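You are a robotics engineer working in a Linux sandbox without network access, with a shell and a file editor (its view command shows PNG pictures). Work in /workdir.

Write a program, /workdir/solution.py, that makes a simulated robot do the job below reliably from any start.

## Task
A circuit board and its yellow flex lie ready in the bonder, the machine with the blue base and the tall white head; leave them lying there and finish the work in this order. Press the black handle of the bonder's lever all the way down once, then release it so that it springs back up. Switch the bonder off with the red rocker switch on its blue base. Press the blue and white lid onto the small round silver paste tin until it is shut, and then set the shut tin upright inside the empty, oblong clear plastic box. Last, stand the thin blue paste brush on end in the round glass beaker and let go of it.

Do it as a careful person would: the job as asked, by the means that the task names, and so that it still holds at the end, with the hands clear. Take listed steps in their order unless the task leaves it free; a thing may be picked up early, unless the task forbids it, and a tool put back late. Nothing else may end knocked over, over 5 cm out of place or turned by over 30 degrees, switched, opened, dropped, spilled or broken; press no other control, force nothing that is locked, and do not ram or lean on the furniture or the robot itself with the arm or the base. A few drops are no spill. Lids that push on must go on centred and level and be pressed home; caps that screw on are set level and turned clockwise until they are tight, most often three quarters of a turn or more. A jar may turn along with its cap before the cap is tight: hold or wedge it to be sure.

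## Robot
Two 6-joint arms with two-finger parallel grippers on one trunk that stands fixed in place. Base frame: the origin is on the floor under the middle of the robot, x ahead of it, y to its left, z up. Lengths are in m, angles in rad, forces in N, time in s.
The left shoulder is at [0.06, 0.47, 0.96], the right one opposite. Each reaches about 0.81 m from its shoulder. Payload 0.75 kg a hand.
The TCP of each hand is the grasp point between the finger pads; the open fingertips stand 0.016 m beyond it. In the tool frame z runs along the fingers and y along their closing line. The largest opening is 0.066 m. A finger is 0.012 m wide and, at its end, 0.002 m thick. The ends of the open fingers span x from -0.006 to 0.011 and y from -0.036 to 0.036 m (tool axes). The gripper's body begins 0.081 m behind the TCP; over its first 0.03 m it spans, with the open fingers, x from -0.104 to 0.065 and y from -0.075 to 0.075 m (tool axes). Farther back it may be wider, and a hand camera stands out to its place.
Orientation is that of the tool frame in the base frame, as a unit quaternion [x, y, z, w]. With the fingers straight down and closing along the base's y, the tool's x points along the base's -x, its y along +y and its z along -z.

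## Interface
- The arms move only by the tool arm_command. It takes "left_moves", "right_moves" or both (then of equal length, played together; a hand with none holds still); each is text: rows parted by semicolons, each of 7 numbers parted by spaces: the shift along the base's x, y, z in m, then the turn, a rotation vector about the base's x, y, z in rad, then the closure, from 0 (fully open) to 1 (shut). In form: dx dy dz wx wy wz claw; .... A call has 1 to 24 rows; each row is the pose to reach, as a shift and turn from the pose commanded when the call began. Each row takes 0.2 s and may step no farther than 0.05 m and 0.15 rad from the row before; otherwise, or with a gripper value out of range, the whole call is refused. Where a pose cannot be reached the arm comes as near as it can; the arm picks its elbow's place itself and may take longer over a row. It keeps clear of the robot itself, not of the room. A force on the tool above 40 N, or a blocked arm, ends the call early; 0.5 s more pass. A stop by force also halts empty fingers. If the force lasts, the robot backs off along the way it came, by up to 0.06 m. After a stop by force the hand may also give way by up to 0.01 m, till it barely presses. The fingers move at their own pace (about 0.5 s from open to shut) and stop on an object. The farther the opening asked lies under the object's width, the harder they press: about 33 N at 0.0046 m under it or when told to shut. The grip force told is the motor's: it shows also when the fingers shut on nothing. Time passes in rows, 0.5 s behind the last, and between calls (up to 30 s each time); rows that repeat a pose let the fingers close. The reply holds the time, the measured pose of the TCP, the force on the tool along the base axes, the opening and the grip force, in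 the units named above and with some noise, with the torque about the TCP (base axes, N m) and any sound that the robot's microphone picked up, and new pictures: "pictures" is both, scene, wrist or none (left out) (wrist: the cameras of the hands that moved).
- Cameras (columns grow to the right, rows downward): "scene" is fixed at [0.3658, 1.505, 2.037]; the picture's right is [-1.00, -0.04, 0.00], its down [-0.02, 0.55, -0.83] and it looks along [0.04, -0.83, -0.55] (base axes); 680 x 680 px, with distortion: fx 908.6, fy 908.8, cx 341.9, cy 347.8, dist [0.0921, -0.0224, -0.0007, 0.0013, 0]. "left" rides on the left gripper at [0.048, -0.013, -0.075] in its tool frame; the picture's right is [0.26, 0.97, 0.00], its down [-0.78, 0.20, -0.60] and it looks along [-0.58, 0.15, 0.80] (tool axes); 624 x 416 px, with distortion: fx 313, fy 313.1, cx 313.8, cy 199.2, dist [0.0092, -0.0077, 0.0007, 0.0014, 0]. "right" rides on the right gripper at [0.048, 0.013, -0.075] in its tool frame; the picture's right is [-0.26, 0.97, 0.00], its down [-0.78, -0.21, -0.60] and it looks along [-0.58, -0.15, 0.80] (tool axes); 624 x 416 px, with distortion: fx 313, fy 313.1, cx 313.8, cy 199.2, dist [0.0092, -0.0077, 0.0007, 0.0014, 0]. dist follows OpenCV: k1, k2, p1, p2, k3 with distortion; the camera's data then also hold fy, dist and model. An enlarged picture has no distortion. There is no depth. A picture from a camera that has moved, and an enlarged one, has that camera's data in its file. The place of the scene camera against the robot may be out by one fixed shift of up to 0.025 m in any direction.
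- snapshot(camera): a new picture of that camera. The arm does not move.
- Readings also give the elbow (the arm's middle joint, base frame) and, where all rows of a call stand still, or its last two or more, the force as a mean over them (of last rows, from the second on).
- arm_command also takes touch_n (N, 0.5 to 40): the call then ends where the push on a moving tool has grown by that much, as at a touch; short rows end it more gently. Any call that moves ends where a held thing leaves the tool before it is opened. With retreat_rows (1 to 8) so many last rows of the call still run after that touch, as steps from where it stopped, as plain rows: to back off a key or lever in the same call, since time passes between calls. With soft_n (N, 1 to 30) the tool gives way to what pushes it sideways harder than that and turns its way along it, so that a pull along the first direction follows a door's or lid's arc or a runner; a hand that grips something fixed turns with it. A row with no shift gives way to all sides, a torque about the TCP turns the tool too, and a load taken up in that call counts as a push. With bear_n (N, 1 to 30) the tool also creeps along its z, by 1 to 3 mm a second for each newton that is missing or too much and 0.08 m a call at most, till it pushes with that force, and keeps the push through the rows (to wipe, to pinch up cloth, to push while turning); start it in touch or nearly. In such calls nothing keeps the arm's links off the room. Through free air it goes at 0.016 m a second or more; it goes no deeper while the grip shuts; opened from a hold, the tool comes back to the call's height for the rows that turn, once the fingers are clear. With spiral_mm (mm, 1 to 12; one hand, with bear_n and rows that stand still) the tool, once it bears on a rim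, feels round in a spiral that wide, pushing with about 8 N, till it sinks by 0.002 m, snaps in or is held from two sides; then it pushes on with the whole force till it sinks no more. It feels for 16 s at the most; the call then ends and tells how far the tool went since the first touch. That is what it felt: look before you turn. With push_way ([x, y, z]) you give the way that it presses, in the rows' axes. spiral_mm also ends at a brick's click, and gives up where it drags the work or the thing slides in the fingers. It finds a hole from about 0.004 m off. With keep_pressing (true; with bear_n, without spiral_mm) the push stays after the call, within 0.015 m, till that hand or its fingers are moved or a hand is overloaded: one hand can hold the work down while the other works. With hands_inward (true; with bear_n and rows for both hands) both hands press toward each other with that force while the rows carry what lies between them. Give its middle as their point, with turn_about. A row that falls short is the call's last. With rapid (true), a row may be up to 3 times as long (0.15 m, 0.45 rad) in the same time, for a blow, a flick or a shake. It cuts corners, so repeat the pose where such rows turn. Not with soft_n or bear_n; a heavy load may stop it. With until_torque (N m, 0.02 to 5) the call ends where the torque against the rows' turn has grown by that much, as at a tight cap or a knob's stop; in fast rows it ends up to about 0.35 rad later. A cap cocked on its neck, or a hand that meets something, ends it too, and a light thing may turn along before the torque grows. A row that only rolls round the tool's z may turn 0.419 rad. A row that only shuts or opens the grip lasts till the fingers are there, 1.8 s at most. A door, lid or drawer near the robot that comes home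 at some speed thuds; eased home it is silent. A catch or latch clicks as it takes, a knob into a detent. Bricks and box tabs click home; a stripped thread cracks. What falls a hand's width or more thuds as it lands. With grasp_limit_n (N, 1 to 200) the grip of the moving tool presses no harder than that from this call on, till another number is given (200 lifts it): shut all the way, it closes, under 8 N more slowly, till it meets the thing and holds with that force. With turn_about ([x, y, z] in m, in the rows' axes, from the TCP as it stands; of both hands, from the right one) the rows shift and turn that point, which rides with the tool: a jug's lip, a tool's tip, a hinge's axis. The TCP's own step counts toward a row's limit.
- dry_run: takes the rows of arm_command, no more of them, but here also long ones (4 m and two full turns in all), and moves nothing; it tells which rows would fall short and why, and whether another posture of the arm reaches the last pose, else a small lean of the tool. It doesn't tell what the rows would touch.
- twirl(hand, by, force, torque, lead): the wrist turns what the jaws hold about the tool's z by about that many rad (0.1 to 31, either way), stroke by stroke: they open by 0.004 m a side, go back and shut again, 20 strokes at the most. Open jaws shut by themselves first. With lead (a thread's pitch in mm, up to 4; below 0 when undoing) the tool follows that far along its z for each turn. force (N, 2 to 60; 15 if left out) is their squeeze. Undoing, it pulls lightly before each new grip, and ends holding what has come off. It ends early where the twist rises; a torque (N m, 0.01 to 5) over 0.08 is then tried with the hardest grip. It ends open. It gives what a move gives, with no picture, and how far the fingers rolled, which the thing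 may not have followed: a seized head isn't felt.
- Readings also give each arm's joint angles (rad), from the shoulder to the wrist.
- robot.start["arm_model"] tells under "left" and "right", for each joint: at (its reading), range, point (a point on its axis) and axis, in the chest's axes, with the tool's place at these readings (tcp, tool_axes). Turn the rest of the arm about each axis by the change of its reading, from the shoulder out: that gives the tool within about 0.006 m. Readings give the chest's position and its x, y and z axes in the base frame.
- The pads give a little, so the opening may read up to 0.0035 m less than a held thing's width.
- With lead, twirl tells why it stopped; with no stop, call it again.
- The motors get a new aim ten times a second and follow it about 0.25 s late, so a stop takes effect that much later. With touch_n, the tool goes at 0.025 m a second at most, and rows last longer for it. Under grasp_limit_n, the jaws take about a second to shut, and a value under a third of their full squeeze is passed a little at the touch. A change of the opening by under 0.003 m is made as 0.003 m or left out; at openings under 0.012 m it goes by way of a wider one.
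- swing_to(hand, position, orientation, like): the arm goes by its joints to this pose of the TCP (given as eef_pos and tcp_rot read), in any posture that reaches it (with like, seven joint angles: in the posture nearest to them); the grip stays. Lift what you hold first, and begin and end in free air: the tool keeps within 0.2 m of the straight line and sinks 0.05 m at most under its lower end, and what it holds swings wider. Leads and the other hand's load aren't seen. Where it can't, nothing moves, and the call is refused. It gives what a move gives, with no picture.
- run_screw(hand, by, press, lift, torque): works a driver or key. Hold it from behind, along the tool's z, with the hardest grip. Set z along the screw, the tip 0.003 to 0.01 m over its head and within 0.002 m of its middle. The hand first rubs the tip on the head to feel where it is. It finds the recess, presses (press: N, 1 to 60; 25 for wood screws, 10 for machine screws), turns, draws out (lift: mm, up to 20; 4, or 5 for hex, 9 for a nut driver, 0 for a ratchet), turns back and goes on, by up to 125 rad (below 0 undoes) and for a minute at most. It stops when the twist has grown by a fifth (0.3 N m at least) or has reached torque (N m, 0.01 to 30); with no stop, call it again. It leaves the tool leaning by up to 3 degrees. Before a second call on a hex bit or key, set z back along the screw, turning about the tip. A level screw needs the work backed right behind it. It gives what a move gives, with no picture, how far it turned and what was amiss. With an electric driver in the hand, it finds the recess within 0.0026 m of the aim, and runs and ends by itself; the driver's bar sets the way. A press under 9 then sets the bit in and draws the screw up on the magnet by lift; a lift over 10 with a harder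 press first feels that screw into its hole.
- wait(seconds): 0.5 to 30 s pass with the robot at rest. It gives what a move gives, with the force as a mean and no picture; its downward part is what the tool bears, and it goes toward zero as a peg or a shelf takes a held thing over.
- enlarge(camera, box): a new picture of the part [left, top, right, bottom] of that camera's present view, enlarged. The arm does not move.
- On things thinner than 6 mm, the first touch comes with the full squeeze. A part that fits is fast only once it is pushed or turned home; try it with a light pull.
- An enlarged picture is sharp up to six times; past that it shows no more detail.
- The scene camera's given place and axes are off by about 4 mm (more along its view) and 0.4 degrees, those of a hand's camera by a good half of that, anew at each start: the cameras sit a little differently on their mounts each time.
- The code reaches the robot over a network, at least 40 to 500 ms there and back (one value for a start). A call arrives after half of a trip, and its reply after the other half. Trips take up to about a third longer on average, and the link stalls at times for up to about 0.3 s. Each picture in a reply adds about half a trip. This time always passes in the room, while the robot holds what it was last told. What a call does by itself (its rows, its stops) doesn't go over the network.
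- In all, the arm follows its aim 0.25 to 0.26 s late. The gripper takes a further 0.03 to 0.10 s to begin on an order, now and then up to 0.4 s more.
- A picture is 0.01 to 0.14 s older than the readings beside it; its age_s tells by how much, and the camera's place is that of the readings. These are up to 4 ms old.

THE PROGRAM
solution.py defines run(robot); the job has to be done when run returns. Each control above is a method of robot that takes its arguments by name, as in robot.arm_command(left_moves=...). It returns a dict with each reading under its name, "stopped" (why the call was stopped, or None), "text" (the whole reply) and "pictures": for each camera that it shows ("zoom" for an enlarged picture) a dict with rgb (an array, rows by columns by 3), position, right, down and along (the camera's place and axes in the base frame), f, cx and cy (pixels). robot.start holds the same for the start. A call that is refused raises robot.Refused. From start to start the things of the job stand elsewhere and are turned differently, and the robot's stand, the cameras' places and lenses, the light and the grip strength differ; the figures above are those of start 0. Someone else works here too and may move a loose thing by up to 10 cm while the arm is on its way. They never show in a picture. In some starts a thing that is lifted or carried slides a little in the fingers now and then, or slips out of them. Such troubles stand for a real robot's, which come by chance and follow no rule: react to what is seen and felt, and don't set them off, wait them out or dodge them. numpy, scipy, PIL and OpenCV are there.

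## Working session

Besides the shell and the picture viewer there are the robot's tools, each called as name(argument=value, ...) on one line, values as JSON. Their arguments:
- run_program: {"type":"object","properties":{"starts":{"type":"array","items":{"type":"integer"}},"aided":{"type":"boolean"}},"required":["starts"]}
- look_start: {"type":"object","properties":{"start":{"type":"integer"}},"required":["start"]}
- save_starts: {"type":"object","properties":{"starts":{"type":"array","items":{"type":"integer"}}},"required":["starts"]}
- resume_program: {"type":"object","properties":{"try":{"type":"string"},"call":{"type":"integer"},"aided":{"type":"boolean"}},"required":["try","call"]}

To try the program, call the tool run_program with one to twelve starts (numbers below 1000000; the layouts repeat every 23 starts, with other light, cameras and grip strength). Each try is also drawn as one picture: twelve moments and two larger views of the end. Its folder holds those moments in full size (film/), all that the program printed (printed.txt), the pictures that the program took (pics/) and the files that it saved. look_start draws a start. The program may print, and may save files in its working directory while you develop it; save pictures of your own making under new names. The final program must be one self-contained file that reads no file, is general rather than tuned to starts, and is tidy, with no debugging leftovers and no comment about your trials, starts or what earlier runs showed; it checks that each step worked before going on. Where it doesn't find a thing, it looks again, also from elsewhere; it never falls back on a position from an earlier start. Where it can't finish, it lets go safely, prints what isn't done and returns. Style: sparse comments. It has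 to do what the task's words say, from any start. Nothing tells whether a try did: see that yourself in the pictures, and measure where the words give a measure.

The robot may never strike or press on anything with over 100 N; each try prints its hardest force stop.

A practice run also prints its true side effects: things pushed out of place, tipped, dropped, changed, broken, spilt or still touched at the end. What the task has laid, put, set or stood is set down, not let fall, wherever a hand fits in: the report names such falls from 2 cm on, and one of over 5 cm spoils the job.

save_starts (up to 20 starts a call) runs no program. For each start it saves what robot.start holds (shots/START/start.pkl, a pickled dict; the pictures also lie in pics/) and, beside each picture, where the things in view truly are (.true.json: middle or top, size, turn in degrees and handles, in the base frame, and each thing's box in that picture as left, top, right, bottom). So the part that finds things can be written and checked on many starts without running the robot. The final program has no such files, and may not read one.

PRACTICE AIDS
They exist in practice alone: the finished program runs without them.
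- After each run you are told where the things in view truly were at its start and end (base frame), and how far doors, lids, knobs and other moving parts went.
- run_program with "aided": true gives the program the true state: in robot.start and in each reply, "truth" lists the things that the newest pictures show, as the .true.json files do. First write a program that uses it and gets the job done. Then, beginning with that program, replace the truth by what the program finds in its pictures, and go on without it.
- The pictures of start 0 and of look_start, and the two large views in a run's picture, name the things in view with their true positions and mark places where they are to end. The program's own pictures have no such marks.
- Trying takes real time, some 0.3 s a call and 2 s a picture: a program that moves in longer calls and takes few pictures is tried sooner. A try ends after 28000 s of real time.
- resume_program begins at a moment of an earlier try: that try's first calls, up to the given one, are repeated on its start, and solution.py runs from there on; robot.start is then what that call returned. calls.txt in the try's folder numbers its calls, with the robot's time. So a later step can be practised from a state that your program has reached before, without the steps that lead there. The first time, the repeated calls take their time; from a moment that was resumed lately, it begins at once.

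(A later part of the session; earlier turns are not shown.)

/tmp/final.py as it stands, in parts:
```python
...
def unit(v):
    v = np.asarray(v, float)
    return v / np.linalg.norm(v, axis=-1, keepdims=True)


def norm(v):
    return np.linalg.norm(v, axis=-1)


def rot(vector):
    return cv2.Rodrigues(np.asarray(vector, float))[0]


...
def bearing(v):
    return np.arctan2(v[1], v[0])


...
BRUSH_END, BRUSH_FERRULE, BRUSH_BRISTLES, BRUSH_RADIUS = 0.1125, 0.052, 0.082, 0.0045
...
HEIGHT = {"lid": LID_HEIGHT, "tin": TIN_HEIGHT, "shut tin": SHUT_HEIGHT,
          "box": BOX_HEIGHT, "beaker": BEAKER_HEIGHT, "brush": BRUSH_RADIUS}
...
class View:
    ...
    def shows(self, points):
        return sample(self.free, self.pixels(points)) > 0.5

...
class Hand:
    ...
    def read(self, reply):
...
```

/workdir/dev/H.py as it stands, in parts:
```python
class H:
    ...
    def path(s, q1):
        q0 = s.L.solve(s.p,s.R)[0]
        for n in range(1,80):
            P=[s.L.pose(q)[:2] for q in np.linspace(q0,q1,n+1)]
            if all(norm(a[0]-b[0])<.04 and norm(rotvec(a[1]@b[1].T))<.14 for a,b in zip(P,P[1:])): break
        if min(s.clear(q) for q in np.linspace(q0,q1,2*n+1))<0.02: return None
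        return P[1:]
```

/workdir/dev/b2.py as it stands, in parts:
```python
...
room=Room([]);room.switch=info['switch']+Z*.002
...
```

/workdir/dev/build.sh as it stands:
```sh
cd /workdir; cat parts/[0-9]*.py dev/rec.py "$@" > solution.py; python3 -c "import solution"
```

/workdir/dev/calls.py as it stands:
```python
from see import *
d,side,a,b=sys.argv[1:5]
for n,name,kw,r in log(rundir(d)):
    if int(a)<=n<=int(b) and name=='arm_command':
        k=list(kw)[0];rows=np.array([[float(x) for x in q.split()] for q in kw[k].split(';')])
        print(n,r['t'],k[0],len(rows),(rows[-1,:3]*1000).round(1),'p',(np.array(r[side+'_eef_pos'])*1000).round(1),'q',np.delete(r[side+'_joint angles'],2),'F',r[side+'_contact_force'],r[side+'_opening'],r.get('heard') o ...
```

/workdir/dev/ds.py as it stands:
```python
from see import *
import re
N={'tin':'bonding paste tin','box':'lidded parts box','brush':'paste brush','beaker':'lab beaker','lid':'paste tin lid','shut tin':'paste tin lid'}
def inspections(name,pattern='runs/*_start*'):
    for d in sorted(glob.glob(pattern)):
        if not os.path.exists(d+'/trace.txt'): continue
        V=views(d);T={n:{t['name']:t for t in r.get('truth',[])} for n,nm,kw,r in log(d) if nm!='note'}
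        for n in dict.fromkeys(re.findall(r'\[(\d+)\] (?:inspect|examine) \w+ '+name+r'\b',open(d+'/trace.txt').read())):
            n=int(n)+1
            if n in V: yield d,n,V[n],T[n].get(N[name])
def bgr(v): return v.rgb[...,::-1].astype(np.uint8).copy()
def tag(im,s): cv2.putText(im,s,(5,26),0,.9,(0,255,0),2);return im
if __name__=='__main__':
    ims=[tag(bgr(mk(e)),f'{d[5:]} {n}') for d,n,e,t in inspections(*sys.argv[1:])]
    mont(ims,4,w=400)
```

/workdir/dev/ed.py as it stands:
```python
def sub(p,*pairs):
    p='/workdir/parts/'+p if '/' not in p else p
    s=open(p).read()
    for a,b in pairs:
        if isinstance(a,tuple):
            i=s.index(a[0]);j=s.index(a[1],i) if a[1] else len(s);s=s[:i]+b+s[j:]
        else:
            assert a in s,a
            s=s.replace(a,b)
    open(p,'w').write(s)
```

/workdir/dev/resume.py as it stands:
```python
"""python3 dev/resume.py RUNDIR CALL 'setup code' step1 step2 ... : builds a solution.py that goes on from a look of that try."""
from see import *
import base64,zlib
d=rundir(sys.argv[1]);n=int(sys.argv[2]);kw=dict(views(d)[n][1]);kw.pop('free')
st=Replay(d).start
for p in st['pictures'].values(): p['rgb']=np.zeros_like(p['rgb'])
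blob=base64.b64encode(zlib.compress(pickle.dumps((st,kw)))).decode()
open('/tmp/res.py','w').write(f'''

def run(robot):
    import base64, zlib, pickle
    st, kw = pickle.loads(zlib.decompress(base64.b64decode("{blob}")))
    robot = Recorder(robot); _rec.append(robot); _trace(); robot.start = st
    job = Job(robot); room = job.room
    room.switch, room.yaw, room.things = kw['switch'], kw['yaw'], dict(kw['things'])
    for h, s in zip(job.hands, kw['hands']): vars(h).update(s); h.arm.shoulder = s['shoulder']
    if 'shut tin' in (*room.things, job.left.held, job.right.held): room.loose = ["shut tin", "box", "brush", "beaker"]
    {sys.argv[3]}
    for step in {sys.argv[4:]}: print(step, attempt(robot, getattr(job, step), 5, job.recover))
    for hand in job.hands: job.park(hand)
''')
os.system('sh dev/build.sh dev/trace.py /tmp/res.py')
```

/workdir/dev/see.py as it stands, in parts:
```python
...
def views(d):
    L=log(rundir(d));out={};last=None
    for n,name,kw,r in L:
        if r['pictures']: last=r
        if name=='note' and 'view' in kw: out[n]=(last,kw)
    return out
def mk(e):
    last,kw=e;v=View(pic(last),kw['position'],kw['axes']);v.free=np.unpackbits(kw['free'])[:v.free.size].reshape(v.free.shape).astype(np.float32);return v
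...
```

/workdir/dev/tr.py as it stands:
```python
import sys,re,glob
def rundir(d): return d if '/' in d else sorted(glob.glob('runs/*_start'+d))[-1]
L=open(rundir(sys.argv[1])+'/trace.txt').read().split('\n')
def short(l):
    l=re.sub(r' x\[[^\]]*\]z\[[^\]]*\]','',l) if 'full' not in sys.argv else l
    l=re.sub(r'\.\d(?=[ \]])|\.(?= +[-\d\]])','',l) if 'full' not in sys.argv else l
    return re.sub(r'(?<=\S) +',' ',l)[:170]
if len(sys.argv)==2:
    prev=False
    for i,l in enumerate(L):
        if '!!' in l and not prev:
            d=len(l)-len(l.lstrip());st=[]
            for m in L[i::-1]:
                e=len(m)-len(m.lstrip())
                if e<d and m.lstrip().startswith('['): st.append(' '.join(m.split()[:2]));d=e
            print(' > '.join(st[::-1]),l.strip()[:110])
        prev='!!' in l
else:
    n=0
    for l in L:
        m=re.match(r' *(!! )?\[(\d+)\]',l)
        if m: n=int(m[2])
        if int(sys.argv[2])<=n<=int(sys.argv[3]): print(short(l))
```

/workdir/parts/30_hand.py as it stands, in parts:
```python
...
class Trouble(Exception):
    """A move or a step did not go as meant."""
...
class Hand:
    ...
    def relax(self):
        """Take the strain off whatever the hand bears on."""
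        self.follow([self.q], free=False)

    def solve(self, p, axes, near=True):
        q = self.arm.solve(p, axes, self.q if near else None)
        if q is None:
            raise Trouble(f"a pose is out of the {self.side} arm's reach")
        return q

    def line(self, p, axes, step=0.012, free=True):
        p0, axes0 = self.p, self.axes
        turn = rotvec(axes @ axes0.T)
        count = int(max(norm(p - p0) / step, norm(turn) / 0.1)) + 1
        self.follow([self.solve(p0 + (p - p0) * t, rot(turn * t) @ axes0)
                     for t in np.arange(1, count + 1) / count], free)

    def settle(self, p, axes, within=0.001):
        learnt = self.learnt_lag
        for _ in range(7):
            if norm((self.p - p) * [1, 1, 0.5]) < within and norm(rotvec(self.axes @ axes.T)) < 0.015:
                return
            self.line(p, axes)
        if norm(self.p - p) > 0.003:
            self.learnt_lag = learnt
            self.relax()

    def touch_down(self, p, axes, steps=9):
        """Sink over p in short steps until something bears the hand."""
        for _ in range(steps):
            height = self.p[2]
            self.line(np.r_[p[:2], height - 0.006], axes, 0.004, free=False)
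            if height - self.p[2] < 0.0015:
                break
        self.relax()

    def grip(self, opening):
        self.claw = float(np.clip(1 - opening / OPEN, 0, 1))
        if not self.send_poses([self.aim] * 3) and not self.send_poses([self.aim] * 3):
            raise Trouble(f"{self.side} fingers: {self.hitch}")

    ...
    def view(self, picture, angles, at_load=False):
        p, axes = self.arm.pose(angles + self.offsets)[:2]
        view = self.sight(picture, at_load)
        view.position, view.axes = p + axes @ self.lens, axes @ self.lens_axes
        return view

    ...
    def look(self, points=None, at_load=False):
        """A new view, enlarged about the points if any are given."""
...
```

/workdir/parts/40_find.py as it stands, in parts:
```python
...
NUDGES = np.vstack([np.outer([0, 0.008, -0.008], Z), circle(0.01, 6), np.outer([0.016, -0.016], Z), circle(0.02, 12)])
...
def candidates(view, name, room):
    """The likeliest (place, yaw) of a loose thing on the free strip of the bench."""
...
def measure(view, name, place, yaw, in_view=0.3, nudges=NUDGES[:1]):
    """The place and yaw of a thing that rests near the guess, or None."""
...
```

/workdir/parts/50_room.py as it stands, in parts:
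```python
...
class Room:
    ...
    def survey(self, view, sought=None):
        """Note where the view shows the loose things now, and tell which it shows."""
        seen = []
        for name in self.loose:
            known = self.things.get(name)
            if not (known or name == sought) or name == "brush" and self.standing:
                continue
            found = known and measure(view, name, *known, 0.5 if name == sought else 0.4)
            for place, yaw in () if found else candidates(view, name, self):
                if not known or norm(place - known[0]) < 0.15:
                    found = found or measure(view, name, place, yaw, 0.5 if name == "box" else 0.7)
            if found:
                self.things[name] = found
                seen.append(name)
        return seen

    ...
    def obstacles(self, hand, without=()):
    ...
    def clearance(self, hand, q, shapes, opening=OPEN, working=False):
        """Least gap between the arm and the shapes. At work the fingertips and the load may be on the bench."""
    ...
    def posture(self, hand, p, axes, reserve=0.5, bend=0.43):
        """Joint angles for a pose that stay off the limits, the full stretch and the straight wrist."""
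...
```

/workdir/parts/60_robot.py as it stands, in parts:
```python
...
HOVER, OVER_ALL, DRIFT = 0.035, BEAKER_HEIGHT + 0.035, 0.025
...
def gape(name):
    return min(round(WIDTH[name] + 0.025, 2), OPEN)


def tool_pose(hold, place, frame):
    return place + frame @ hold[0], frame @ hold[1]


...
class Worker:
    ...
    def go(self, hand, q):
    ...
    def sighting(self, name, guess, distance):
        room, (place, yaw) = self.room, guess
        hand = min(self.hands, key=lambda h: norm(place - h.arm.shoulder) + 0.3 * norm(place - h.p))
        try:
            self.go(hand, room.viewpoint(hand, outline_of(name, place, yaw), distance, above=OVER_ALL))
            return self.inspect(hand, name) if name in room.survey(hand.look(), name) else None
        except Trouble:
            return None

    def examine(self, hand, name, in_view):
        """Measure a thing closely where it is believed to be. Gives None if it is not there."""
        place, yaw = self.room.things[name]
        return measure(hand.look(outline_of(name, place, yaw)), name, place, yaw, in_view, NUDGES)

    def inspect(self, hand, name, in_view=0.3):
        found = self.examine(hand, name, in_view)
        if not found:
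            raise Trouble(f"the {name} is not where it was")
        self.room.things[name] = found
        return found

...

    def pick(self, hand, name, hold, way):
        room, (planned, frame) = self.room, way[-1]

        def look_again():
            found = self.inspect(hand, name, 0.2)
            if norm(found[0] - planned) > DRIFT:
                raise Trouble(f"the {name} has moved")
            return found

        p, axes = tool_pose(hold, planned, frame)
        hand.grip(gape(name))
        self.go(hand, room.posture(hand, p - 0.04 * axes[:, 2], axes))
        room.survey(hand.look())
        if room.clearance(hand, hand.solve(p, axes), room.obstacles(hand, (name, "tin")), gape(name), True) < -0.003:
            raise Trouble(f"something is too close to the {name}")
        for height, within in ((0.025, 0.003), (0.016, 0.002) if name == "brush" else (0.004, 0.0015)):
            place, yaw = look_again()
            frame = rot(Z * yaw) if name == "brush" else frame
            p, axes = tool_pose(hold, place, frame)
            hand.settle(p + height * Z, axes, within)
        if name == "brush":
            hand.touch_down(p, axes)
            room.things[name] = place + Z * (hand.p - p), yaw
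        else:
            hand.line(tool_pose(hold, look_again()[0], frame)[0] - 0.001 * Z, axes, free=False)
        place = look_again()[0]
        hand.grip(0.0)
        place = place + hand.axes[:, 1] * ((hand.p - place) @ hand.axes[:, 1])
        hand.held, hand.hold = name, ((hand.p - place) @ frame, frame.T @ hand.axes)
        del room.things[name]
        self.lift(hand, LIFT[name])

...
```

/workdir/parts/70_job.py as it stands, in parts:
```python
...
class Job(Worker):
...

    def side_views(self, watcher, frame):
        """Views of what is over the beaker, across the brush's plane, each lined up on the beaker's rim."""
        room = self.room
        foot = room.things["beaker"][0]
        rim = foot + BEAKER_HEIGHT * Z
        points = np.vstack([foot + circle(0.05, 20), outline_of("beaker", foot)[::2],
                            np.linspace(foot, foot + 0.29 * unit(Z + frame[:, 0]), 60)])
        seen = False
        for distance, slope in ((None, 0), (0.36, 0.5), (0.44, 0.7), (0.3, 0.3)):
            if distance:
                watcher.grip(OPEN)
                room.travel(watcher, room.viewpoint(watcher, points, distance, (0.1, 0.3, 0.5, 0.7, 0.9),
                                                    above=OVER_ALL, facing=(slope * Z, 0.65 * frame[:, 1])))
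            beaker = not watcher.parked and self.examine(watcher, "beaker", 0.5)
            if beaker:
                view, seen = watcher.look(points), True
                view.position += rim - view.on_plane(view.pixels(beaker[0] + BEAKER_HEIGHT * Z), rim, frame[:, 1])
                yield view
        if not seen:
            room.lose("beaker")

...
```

```bash
cd /workdir; python3 dev/tr.py 316 88 127 | grep -A1 "examine\|remeasure\|press_home" | grep -v "^--" | cut -c1-100 | tail -32; python3 dev/calls.py 318 right 145 149 | cut -c1-130; python3 dev/see.py 323:166,167 316:104-126
```

```text
  [88] remeasure right
   -> None held ([478 76 871]) hold [-5 0 17] 0.054 
 [89] press_home right [478 75 861] 20
  [94] remeasure right
   -> None held ([476 73 865]) hold [-4 -0 14] 0.0543 
 [97] remeasure right
  -> None held ([475 75 895]) hold [-4 -0 14] 0.0543 
    [99] examine right tin 0.600
     -> ([477 75 852 ] 0.022) held ([418 115 916]) hold [-4 -0 14] 0.0543 
    [101] examine right tin 0.150
     -> ([478 75 851] 0.022) held ([476 76 895]) hold [-4 -0 14] 0.0543 
  [102] remeasure right
   -> None held ([476 76 895]) hold [-4 -0 14] 0.0543 
  [110] remeasure right
   -> None held ([478 76 873]) hold [-4 -0 14] 0.0543 
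  [118] remeasure right
   -> None held ([477 75 874]) hold [-4 -0 14] 0.0543 
 [119] press_home right [477 75 861] 25
  [125] remeasure right
   -> None held ([475 72 864]) hold [-2 -0 14] 0.0543 
145 264.2 r 4 [ 1.  -0.4  2.6] p [404.1  81.8 870.2] q [ 0.87  0.87  0.99  0.67  0.88 -1.2 ] F [-1.2, -0.6, -2.7] 0.03  
146 265.6 r 4 [0.1 0.1 2.3] p [403.4  82.2 873.8] q [ 0.87  0.87  0.98  0.67  0.89 -1.2 ] F [3.6, 3.3, -1.0] 0.03  
147 267.3 r 5 [ 0.3  0.1 -7.3] p [403.9  81.6 868.7] q [ 0.87  0.87  1.    0.68  0.87 -1.21] F [0.8, 0.9, -2.3] 0.03  
148 269.0 r 5 [-0.   0.1 -5.2] p [404.6  82.7 867.5] q [ 0.87  0.87  1.    0.68  0.86 -1.22] F [0.2, 2.0, 0.2] 0.03  
149 270.4 r 4 [0.4 0.6 4.8] p [404.5  82.5 867.4] q [ 0.87  0.87  1.    0.68  0.86 -1.22] F [2.6, 2.7, -1.9] 0.03  
```

View /workdir/view/a.png

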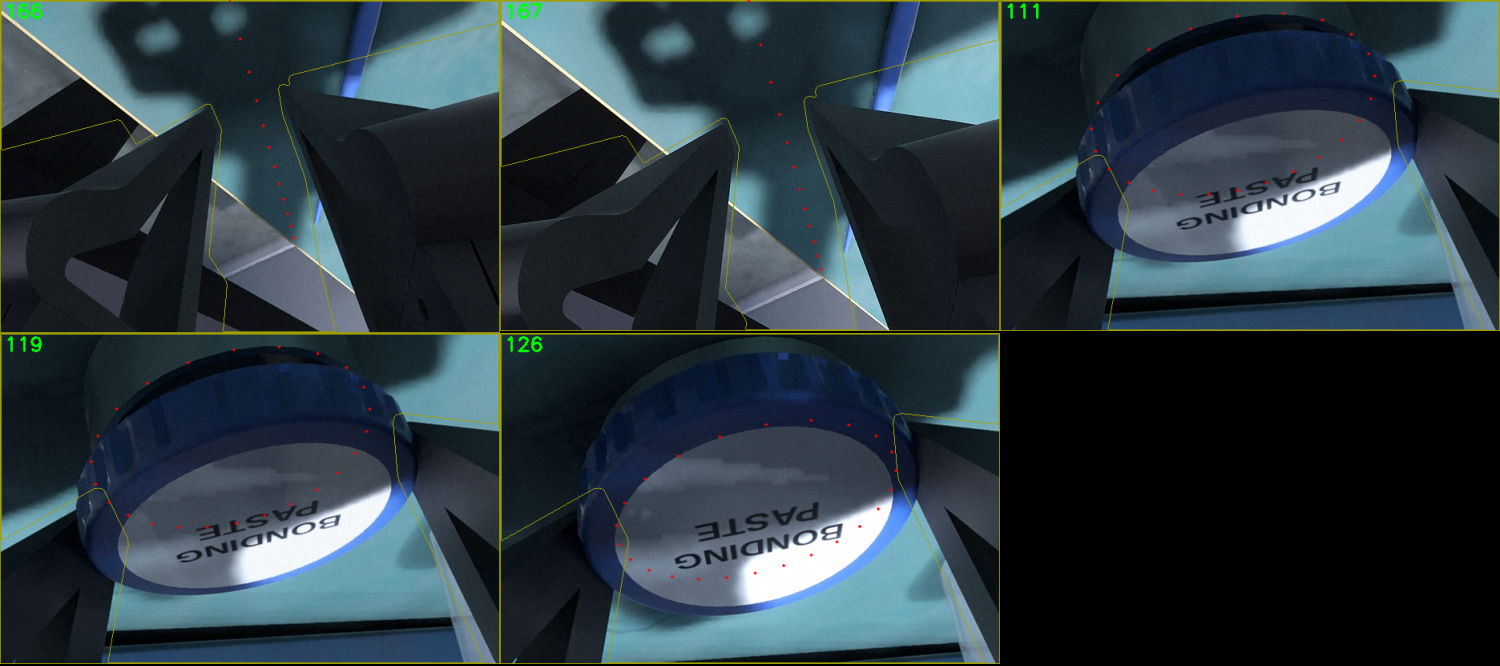

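```bash
cd /workdir; python3 dev/calls.py 316 right 88 95 | cut -c1-135; python3 dev/calls.py 316 right 112 126 | cut -c1-135; cat dev/press.py | head -30
```

```text
88 206.4 r 4 [-0.3  0.5  0.5] p [474.   67.  884.3] q [ 0.84  0.85  1.    0.46  0.65 -0.67] F [4.0, 4.4, -0.6] 0.054  
90 209.0 r 5 [ 0.1 -0.1 -5.9] p [473.1  66.4 880.9] q [ 0.84  0.85  1.01  0.46  0.65 -0.67] F [-7.7, -8.9, -1.0] 0.054  
91 210.5 r 3 [ -4.6  -3.7 -18.4] p [473.2  66.4 880.5] q [ 0.84  0.85  1.01  0.46  0.64 -0.68] F [13.2, 14.1, 9.5] 0.054  
92 212.0 r 3 [ -4.   -4.  -20.3] p [472.7  65.5 880.2] q [ 0.83  0.85  1.01  0.46  0.65 -0.69] F [7.7, 7.4, 13.4] 0.054  
93 213.5 r 3 [ -4.5  -4.5 -20.1] p [471.9  64.6 879.1] q [ 0.83  0.85  1.01  0.46  0.65 -0.69] F [-3.0, -2.2, 18.0] 0.054  
94 215.0 r 3 [ -4.9  -5.  -19.7] p [471.2  63.5 874.5] q [ 0.83  0.85  1.01  0.46  0.66 -0.68] F [-1.7, -2.4, 25.2] 0.0543  
112 244.7 r 4 [-0.3 -0.1 -0.2] p [472.1  65.9 881.4] q [0.9  0.92 0.8  0.06 0.88 0.09] F [3.3, 4.1, -0.4] 0.0543  
113 246.4 r 4 [0.4 0.3 0.2] p [473.   67.5 882.8] q [0.9  0.92 0.79 0.07 0.87 0.09] F [-8.7, -11.2, -4.0] 0.0543  
114 248.1 r 4 [-0.  -0.2 -0.5] p [471.9  66.6 881.2] q [0.9  0.92 0.8  0.07 0.87 0.09] F [0.1, -0.3, -0.7] 0.0543  
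115 249.8 r 4 [0.4 0.  0.3] p [473.2  68.  882.8] q [0.9  0.92 0.8  0.07 0.86 0.09] F [2.6, 4.2, -2.1] 0.0543  
116 251.6 r 4 [-0.  -0.4 -0.5] p [472.9  66.8 883. ] q [0.9  0.92 0.79 0.06 0.87 0.09] F [9.5, 11.9, -0.4] 0.0543  
117 253.3 r 4 [ 0.1  0.  -0.6] p [473.3  66.9 880.3] q [0.9  0.92 0.79 0.06 0.87 0.09] F [13.3, 17.6, 1.7] 0.0543  
118 255.0 r 4 [-0.  -0.1  0.5] p [472.9  66.7 883.5] q [0.9  0.92 0.79 0.07 0.88 0.09] F [-7.5, -11.3, -2.9] 0.0543  
120 257.6 r 5 [ 0.3  0.2 -6.5] p [473.6  66.5 878.8] q [0.9  0.92 0.81 0.07 0.85 0.08] F [-15.3, -17.8, -2.3] 0.0543  
121 259.1 r 3 [ -2.8  -4.  -17.2] p [472.9  65.3 876.6] q [0.9  0.92 0.81 0.07 0.85 0.07] F [12.1, 14.9, 7.3] 0.0543  
122 260.6 r 3 [ -3.5  -4.4 -20.2] p [472.3  64.8 875.6] q [0.9  0.92 0.82 0.07 0.85 0.08] F [3.0, 5.5, 11.1] 0.0543  
123 262.1 r 3 [ -3.9  -4.9 -19.9] p [471.5  64.2 873.3] q [0.9  0.92 0.82 0.07 0.86 0.08] F [13.8, 17.3, 20.8] 0.054  
124 263.6 r 3 [ -4.3  -5.3 -19.6] p [471.3  63.7 872.9] q [0.9  0.92 0.82 0.07 0.86 0.08] F [-3.8, -4.6, 24.0] 0.054  
125 265.2 r 3 [ -4.6  -5.8 -19.3] p [471.1  63.5 872.7] q [0.9  0.92 0.82 0.07 0.86 0.07] F [6.5, 6.9, 33.2] 0.0543  
from ds import *
for d in sorted(glob.glob(sys.argv[1])):
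    if not os.path.exists(d+'/trace.txt'): continue
    L=[e for e in log(d) if e[1]!='note']
    for n,side in re.findall(r'\[(\d+)\] press_home (\w+)',open(d+'/trace.txt').read()):
        n=int(n);T=lambda k:{t['name']:t for t in L[k][3].get('truth',[])}
        def rel(k):
            t=T(k)
            return (np.subtract(t['paste tin lid']['centre'],t['bonding paste tin']['centre'])*1000,t['paste tin lid'].get('tilt')) if 'paste tin lid' in t and 'bonding paste tin' in t else None
        out=[];k=n+1
        while k<len(L) and k<n+12 and (L[k][1]=='arm_command'):
            r=L[k][3];out.append('%.1f/%d%s'%((r[side+'_eef_pos'][2]-L[n+1][3][side+'_eef_pos'][2])*1000,r[side+'_contact_force'][2],'S' if r.get('heard') else ''));k+=1
        print(d[5:],n,side[0],rel(n),rel(n+1),*out,rel(k))
```

```bash
cd /workdir; python3 dev/calls.py 318 right 150 152 | cut -c1-130;  python3 dev/calls.py 318 right 168 176 | cut -c1-130; grep -h -B2 "lift .* 0.129" runs/0{16,19,26,27}*/trace.txt | grep -o "^    -> (\[[^]]*\]" | awk '{print $NF}' | tr -d ']' | sort -n | tr '\n' ' '
```

```text
151 272.3 r 3 [0. 0. 0.] p [404.1  83.5 871.1] q [ 0.87  0.87  1.    0.69  0.86 -1.22] F [1.2, 1.8, -3.1] 0.0  
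152 273.7 r 3 [0. 0. 0.] p [404.2  83.3 871. ] q [ 0.87  0.87  1.    0.69  0.86 -1.23] F [4.0, 5.1, 0.5] 0.0199  
169 308.9 r 4 [ 0.1  0.4 -7.8] p [402.5  85.4 877.6] q [ 0.87  0.87  0.97  0.67  0.89 -1.19] F [-13.0, -13.7, -0.7] 0.03  
170 310.6 r 5 [ 0.4  0.3 -5. ] p [403.7  85.9 868.3] q [ 0.87  0.89  0.96  0.66  0.88 -1.19] F [-1.4, -1.3, -2.6] 0.03  
171 312.3 r 5 [-0.1  0.1 -9.4] p [403.3  85.5 863.1] q [ 0.87  0.89  0.98  0.68  0.86 -1.21] F [-11.6, -13.1, -1.0] 0.03  
172 313.9 r 5 [-0.   0.1 -5.2] p [403.9  86.4 861.8] q [ 0.87  0.89  0.99  0.69  0.85 -1.22] F [-5.4, -6.6, 1.1] 0.0302  
173 315.4 r 4 [1.  0.4 4.7] p [403.4  87.5 864. ] q [ 0.87  0.89  0.98  0.69  0.86 -1.22] F [3.5, 3.0, 0.9] 0.03  
175 317.2 r 3 [0. 0. 0.] p [403.8  87.2 863.8] q [ 0.87  0.89  0.98  0.69  0.86 -1.21] F [-9.6, -10.1, -0.2] 0.0079  
176 320.3 r 12 [  0.7  -0.8 106.6] p [406.5  87.7 962.2] q [ 0.87  0.81  0.79  0.57  1.07 -1.  ] F [10.7, 11.3, 1.8] 0.0079  
       848.3 848.5 848.7 848.9 849.2 849.6 850.1 850.2 850.2 850.2 850.3 850.8 851.2 851.2 851.2 851.2 851.4 851.4 851.6 851.6 851.7 852.1 852.4 852.5 852.8 852.8 852.9 853.1 853.4 853.4 853.6 853.7 854.1 854.1 854.2 854.3 854.4 854.7 854.7 855.3 855.4 
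```

```bash
cd /workdir; cp -r parts parts_bak6; python3 - <<'E'
import sys; sys.path.insert(0,'/workdir/dev')
from ed import sub
sub('30_hand.py',(('        for _ in range(steps):\n            height = self.p[2]','        self.relax()\n\n    def grip'),
'''        def sinks(depth):
            height = self.p[2]
            self.line(np.r_[p[:2], height - depth], axes, 0.004, free=False)
            return height - self.p[2] > depth / 4

        for _ in range(steps):
            if not sinks(0.006) and not sinks(0.01):
                break
'''))
sub('50_room.py',('''            if found:
                self.things[name] = found
                seen''','''            if found and unit(view.position - found[0] - HEIGHT[name] * Z)[2] > 0.3:
                self.things[name] = found
                seen'''),
('"""Note where the view shows the loose things now, and tell which it shows."""','"""Note where the view shows the loose things now, if not too aslant, and tell which it shows."""'))
sub('60_robot.py',('+ 0.3 * norm(place - h.p))','+ 0.6 * norm(place - h.p))'),
(('    def pick(self','        for height, within in'),'''    def pick(self, hand, name, hold, way):
        room, (place, frame) = self.room, way[-1]

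        def look_again(slack=DRIFT):
            found, yaw = self.inspect(hand, name, 0.2)
            if norm(found - place) > slack:
                raise Trouble(f"the {name} has moved")
            return found, rot(Z * yaw) if name == "brush" else frame

        p, axes = tool_pose(hold, place, frame)
        hand.grip(gape(name))
        self.go(hand, room.posture(hand, p - 0.04 * axes[:, 2], axes))
        room.survey(hand.look())
        place, frame = look_again(2 * DRIFT)
        q = hand.solve(*tool_pose(hold, place, frame))
        if room.clearance(hand, q, room.obstacles(hand, (name, "tin")), gape(name), True) < -0.003:
            raise Trouble(f"something is too close to the {name}")
'''),
(('        for height, within in','        hand.grip(0.0)\n        place = place +'),
'''        p, axes = tool_pose(hold, place, frame)
        hand.settle(p + 0.025 * Z, axes, 0.003)
        place, frame = look_again()
        p, axes = tool_pose(hold, place, frame)
        if name == "brush":
            hand.settle(p + 0.016 * Z, axes, 0.002)
            hand.touch_down(p, axes)
            room.things[name] = place + Z * (hand.p - p), bearing(frame[:, 0])
        else:
            hand.settle(p + 0.004 * Z, axes, 0.0015)
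            hand.line(tool_pose(hold, *look_again())[0] - 0.001 * Z, axes, free=False)
        place = look_again()[0]
'''))
E
sed -n '/def pick/,/def lift/p' parts/60_robot.py; sh dev/build.sh dev/trace.py
```

```text
    def pick(self, hand, name, hold, way):
        room, (place, frame) = self.room, way[-1]

        def look_again(slack=DRIFT):
            found, yaw = self.inspect(hand, name, 0.2)
            if norm(found - place) > slack:
                raise Trouble(f"the {name} has moved")
            return found, rot(Z * yaw) if name == "brush" else frame

        p, axes = tool_pose(hold, place, frame)
        hand.grip(gape(name))
        self.go(hand, room.posture(hand, p - 0.04 * axes[:, 2], axes))
        room.survey(hand.look())
        place, frame = look_again(2 * DRIFT)
        q = hand.solve(*tool_pose(hold, place, frame))
        if room.clearance(hand, q, room.obstacles(hand, (name, "tin")), gape(name), True) < -0.003:
            raise Trouble(f"something is too close to the {name}")
        p, axes = tool_pose(hold, place, frame)
        hand.settle(p + 0.025 * Z, axes, 0.003)
        place, frame = look_again()
        p, axes = tool_pose(hold, place, frame)
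        if name == "brush":
            hand.settle(p + 0.016 * Z, axes, 0.002)
            hand.touch_down(p, axes)
            room.things[name] = place + Z * (hand.p - p), bearing(frame[:, 0])
        else:
            hand.settle(p + 0.004 * Z, axes, 0.0015)
            hand.line(tool_pose(hold, *look_again())[0] - 0.001 * Z, axes, free=False)
        place = look_again()[0]
        hand.grip(0.0)
        place = place + hand.axes[:, 1] * ((hand.p - place) @ hand.axes[:, 1])
        hand.held, hand.hold = name, ((hand.p - place) @ frame, frame.T @ hand.axes)
        del room.things[name]
        self.lift(hand, LIFT[name])

    def lift(self, hand, height):
```

```bash
cd /workdir; python3 - <<'E'
import sys; sys.path.insert(0,'/workdir/dev')
from ed import sub
sub('60_robot.py',('''            if norm(found - place) > slack:
                raise Trouble(f"the {name} has moved")
            return found, rot(Z * yaw) if name == "brush" else frame
''','''            turned = rot(Z * yaw) if name == "brush" else frame
            if norm(found - place) + BRUSH_END * norm((turned - frame) @ X) > slack:
                raise Trouble(f"the {name} has moved")
            return found, turned
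'''))
E
cat > dev/t_side.py <<'E'
from see import *
import re
rng=np.random.default_rng(1);D=[];ok={r:[] for r in (0.02,0.028,0.036)}
for d in sorted(glob.glob('runs/01[69]_*')+glob.glob('runs/02[6-9]_*'))[int(sys.argv[1])::2]:
    t=open(d+'/trace.txt').read()
    m=re.search(r'watch_brush.*?\[(\d+)\] examine \w+ beaker 0.500\n\s*-> \(\[([^\]]*)\]',t,re.S)
    if not m: continue
    e=views(d)[int(m[1])+1];p=np.array([float(x) for x in m[2].split()])/1000;D.append(p-e[1]['things']['beaker'][0]);v=mk(e)
    for r in ok:
        for _ in range(2):
            f=measure(v,'beaker',p+r*unit(np.array([21,0,12])+6*rng.normal(size=3)),0.0,0.5,NUDGES);ok[r].append(0 if not f else 1 if norm(f[0]-p)<0.012 else 2)
print(np.sort(np.round(norm(np.array(D))*1000))[-8:],{r:np.bincount(x,minlength=3) for r,x in ok.items()})
E
export PYTHONPATH=$PYTHONPATH:dev; python3 dev/t_side.py 0 & python3 dev/t_side.py 1; wait
```

```text
[10. 13. 14. 14. 14. 18. 21. 22.] {0.02: array([ 3, 43,  0]), 0.028: array([37,  9,  0]), 0.036: array([42,  3,  1])}
[12. 13. 13. 15. 19. 20. 20. 23.] {0.02: array([ 1, 44,  1]), 0.028: array([31, 15,  0]), 0.036: array([41,  3,  2])}
```

```bash
cd /workdir; python3 - <<'E'
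import sys; sys.path.insert(0,'/workdir/dev')
from ed import sub
sub('60_robot.py',('''    def examine(self, hand, name, in_view):
        """Measure a thing closely where it is believed to be. Gives None if it is not there."""
        place, yaw = self.room.things[name]
''','''    def examine(self, hand, name, in_view, guess=None):
        """Measure a thing closely where it is believed to be. Gives None if it is not there."""
        place, yaw = guess or self.room.things[name]
'''))
sub('70_job.py',('''    def side_views(self''','''    def beaker_seen_by(self, watcher):
        """The beaker's place as that hand sees it, since the two arms' calibrations differ; or None."""
        foot = self.room.things["beaker"][0]
        found = self.examine(watcher, "beaker", 0.5)
        for guess in () if found else candidates(watcher.look(), "beaker", self.room):
            if norm(guess[0] - foot) < 0.06:
                found = found or self.examine(watcher, "beaker", 0.5, guess)
        return found if found and norm(found[0] - foot) < 0.04 else None

    def side_views(self'''),
('beaker = not watcher.parked and self.examine(watcher, "beaker", 0.5)','beaker = not watcher.parked and self.beaker_seen_by(watcher)'))
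E
PYTHONPATH=$PYTHONPATH:dev python3 dev/resume.py 248 176 'job.left.arm.shoulder = job.left.arm.shoulder + [0.03, 0, 0.016]; job.find = lambda name: (delattr(job, "find"), room.things[name])[1]' stand_brush
```

```text
(no output)
```

resume_program(try="019_start248", call=176)

```text
start 248: the program ran to its end; ended at 385 s after 46 calls; force stops 0; side effects: none; picture: runs/028_start248/film.png
truly, at the start (base frame, m): bonder lever middle [0.588, 0.215, 1.205], turned to -0.0 degrees (shut 0.0, open 62.0); bonder heater switch middle [0.575, 0.49, 0.906], turned to 9.0 degrees (shut -9.0, open 9.0); bonding paste tin middle [0.394, 0.071, 0.858], turned -7.0 degrees; chip box top [0.396, 0.312, 0.854], turned -142.0 degrees; paste brush middle [0.444, -0.053, 0.855], turned -174.0 degrees; lab beaker middle [0.391, -0.199, 0.897], turned -116.0 degrees; lidded parts box middle [0.396, 0.312, 0.88], turned -142.0 degrees; heat tape roll middle [0.39, 0.66, 0.855], turned -90.0 degrees; test button middle [0.606, -0.375, 0.894], slid to -0.0 (shut 0.0, open 0.003); bonder head middle [0.66, 0.3, 1.021], slid to 0.0 (shut 0.0, open 0.043); clear tape roll middle [0.39, 0.78, 0.856], turned -90.0 degrees; preheater dial middle [0.561, -0.7, 0.884], turned to 0.0 degrees (shut 0.0, open 270.0); driver flex middle [0.642, 0.313, 0.913], turned -90.0 degrees; job card middle [0.4, -0.78, 0.85], turned -87.0 degrees
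truly, at the end (base frame, m): bonder lever middle [0.588, 0.215, 1.205], turned to -0.0 degrees (shut 0.0, open 62.0); bonder heater switch middle [0.575, 0.49, 0.906], turned to -9.0 degrees (shut -9.0, open 9.0); chip box top [0.396, 0.312, 0.854], turned -142.0 degrees; paste brush middle [0.394, -0.171, 0.95], turned 81.0 degrees; lab beaker middle [0.391, -0.2, 0.897], turned -116.0 degrees; lidded parts box middle [0.396, 0.312, 0.88], turned -142.0 degrees; paste tin lid middle [0.397, 0.312, 0.869], turned -97.0 degrees; heat tape roll middle [0.39, 0.66, 0.855], turned -90.0 degrees; test button middle [0.606, -0.375, 0.894], slid to -0.0 (shut 0.0, open 0.003); bonder head middle [0.66, 0.3, 1.021], slid to 0.0 (shut 0.0, open 0.043); preheater dial middle [0.561, -0.7, 0.884], turned to 0.0 degrees (shut 0.0, open 270.0); clear tape roll middle [0.39, 0.78, 0.856], turned -90.0 degrees
truly, parts that move: bonder lever turns from 0 (shut) to 62 (open) degrees: -0 at the start, -0 to -0 on the way, -0 at the end; bonder heater switch turns from -9 (shut) to 9 (open) degrees: 9 at the start, -9 to 9 on the way, -9 at the end; test button slides from 0 (shut) to 3 (open) mm: -0 at the start, -0 to -0 on the way, -0 at the end; bonder head slides from 0 (shut) to 43 (open) mm: 0 at the start, 0 to 0 on the way, 0 at the end; preheater dial turns from 0 (shut) to 270 (open) degrees: 0 at the start, 0 to 0 on the way, 0 at the end; tester power switch turns from -9 (shut) to 9 (open) degrees: -9 at the start, -9 to -9 on the way, -9 at the end; tester lid turns from 0 (shut) to 100 (open) degrees: 100 at the start, 100 to 100 on the way, 100 at the end; middle of the flex turns from 0 (shut) to 80 (open) degrees: 0 at the start, 0 to 0 on the way, 0 at the end
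Trouble: the beaker is not where it was
stand_brush True
```

```bash
cd /workdir && ls && ls runs | tail -20 && wc -l parts/* && PYTHONPATH=$PYTHONPATH:dev python3 dev/tr.py 248 | tail -60
```

```text
dev
parts
parts_bak1
parts_bak2
parts_bak3
parts_bak4
parts_bak5
parts_bak6
pics
resumed
runs
shots
solution.py
start0
view
026_start305
026_start306
026_start307
026_start308
026_start309
026_start310
026_start311
027_start312
027_start313
027_start314
027_start315
027_start316
027_start317
027_start318
027_start319
027_start320
027_start321
027_start322
027_start323
028_start248
   53 parts/00_head.py
   49 parts/05_sizes.py
  114 parts/10_view.py
   97 parts/20_kin.py
  282 parts/30_hand.py
  277 parts/40_find.py
  198 parts/50_room.py
  346 parts/60_robot.py
  344 parts/70_job.py
 1760 total
[0] stand_brush !! [38] Trouble('the beaker is not where it was')
```

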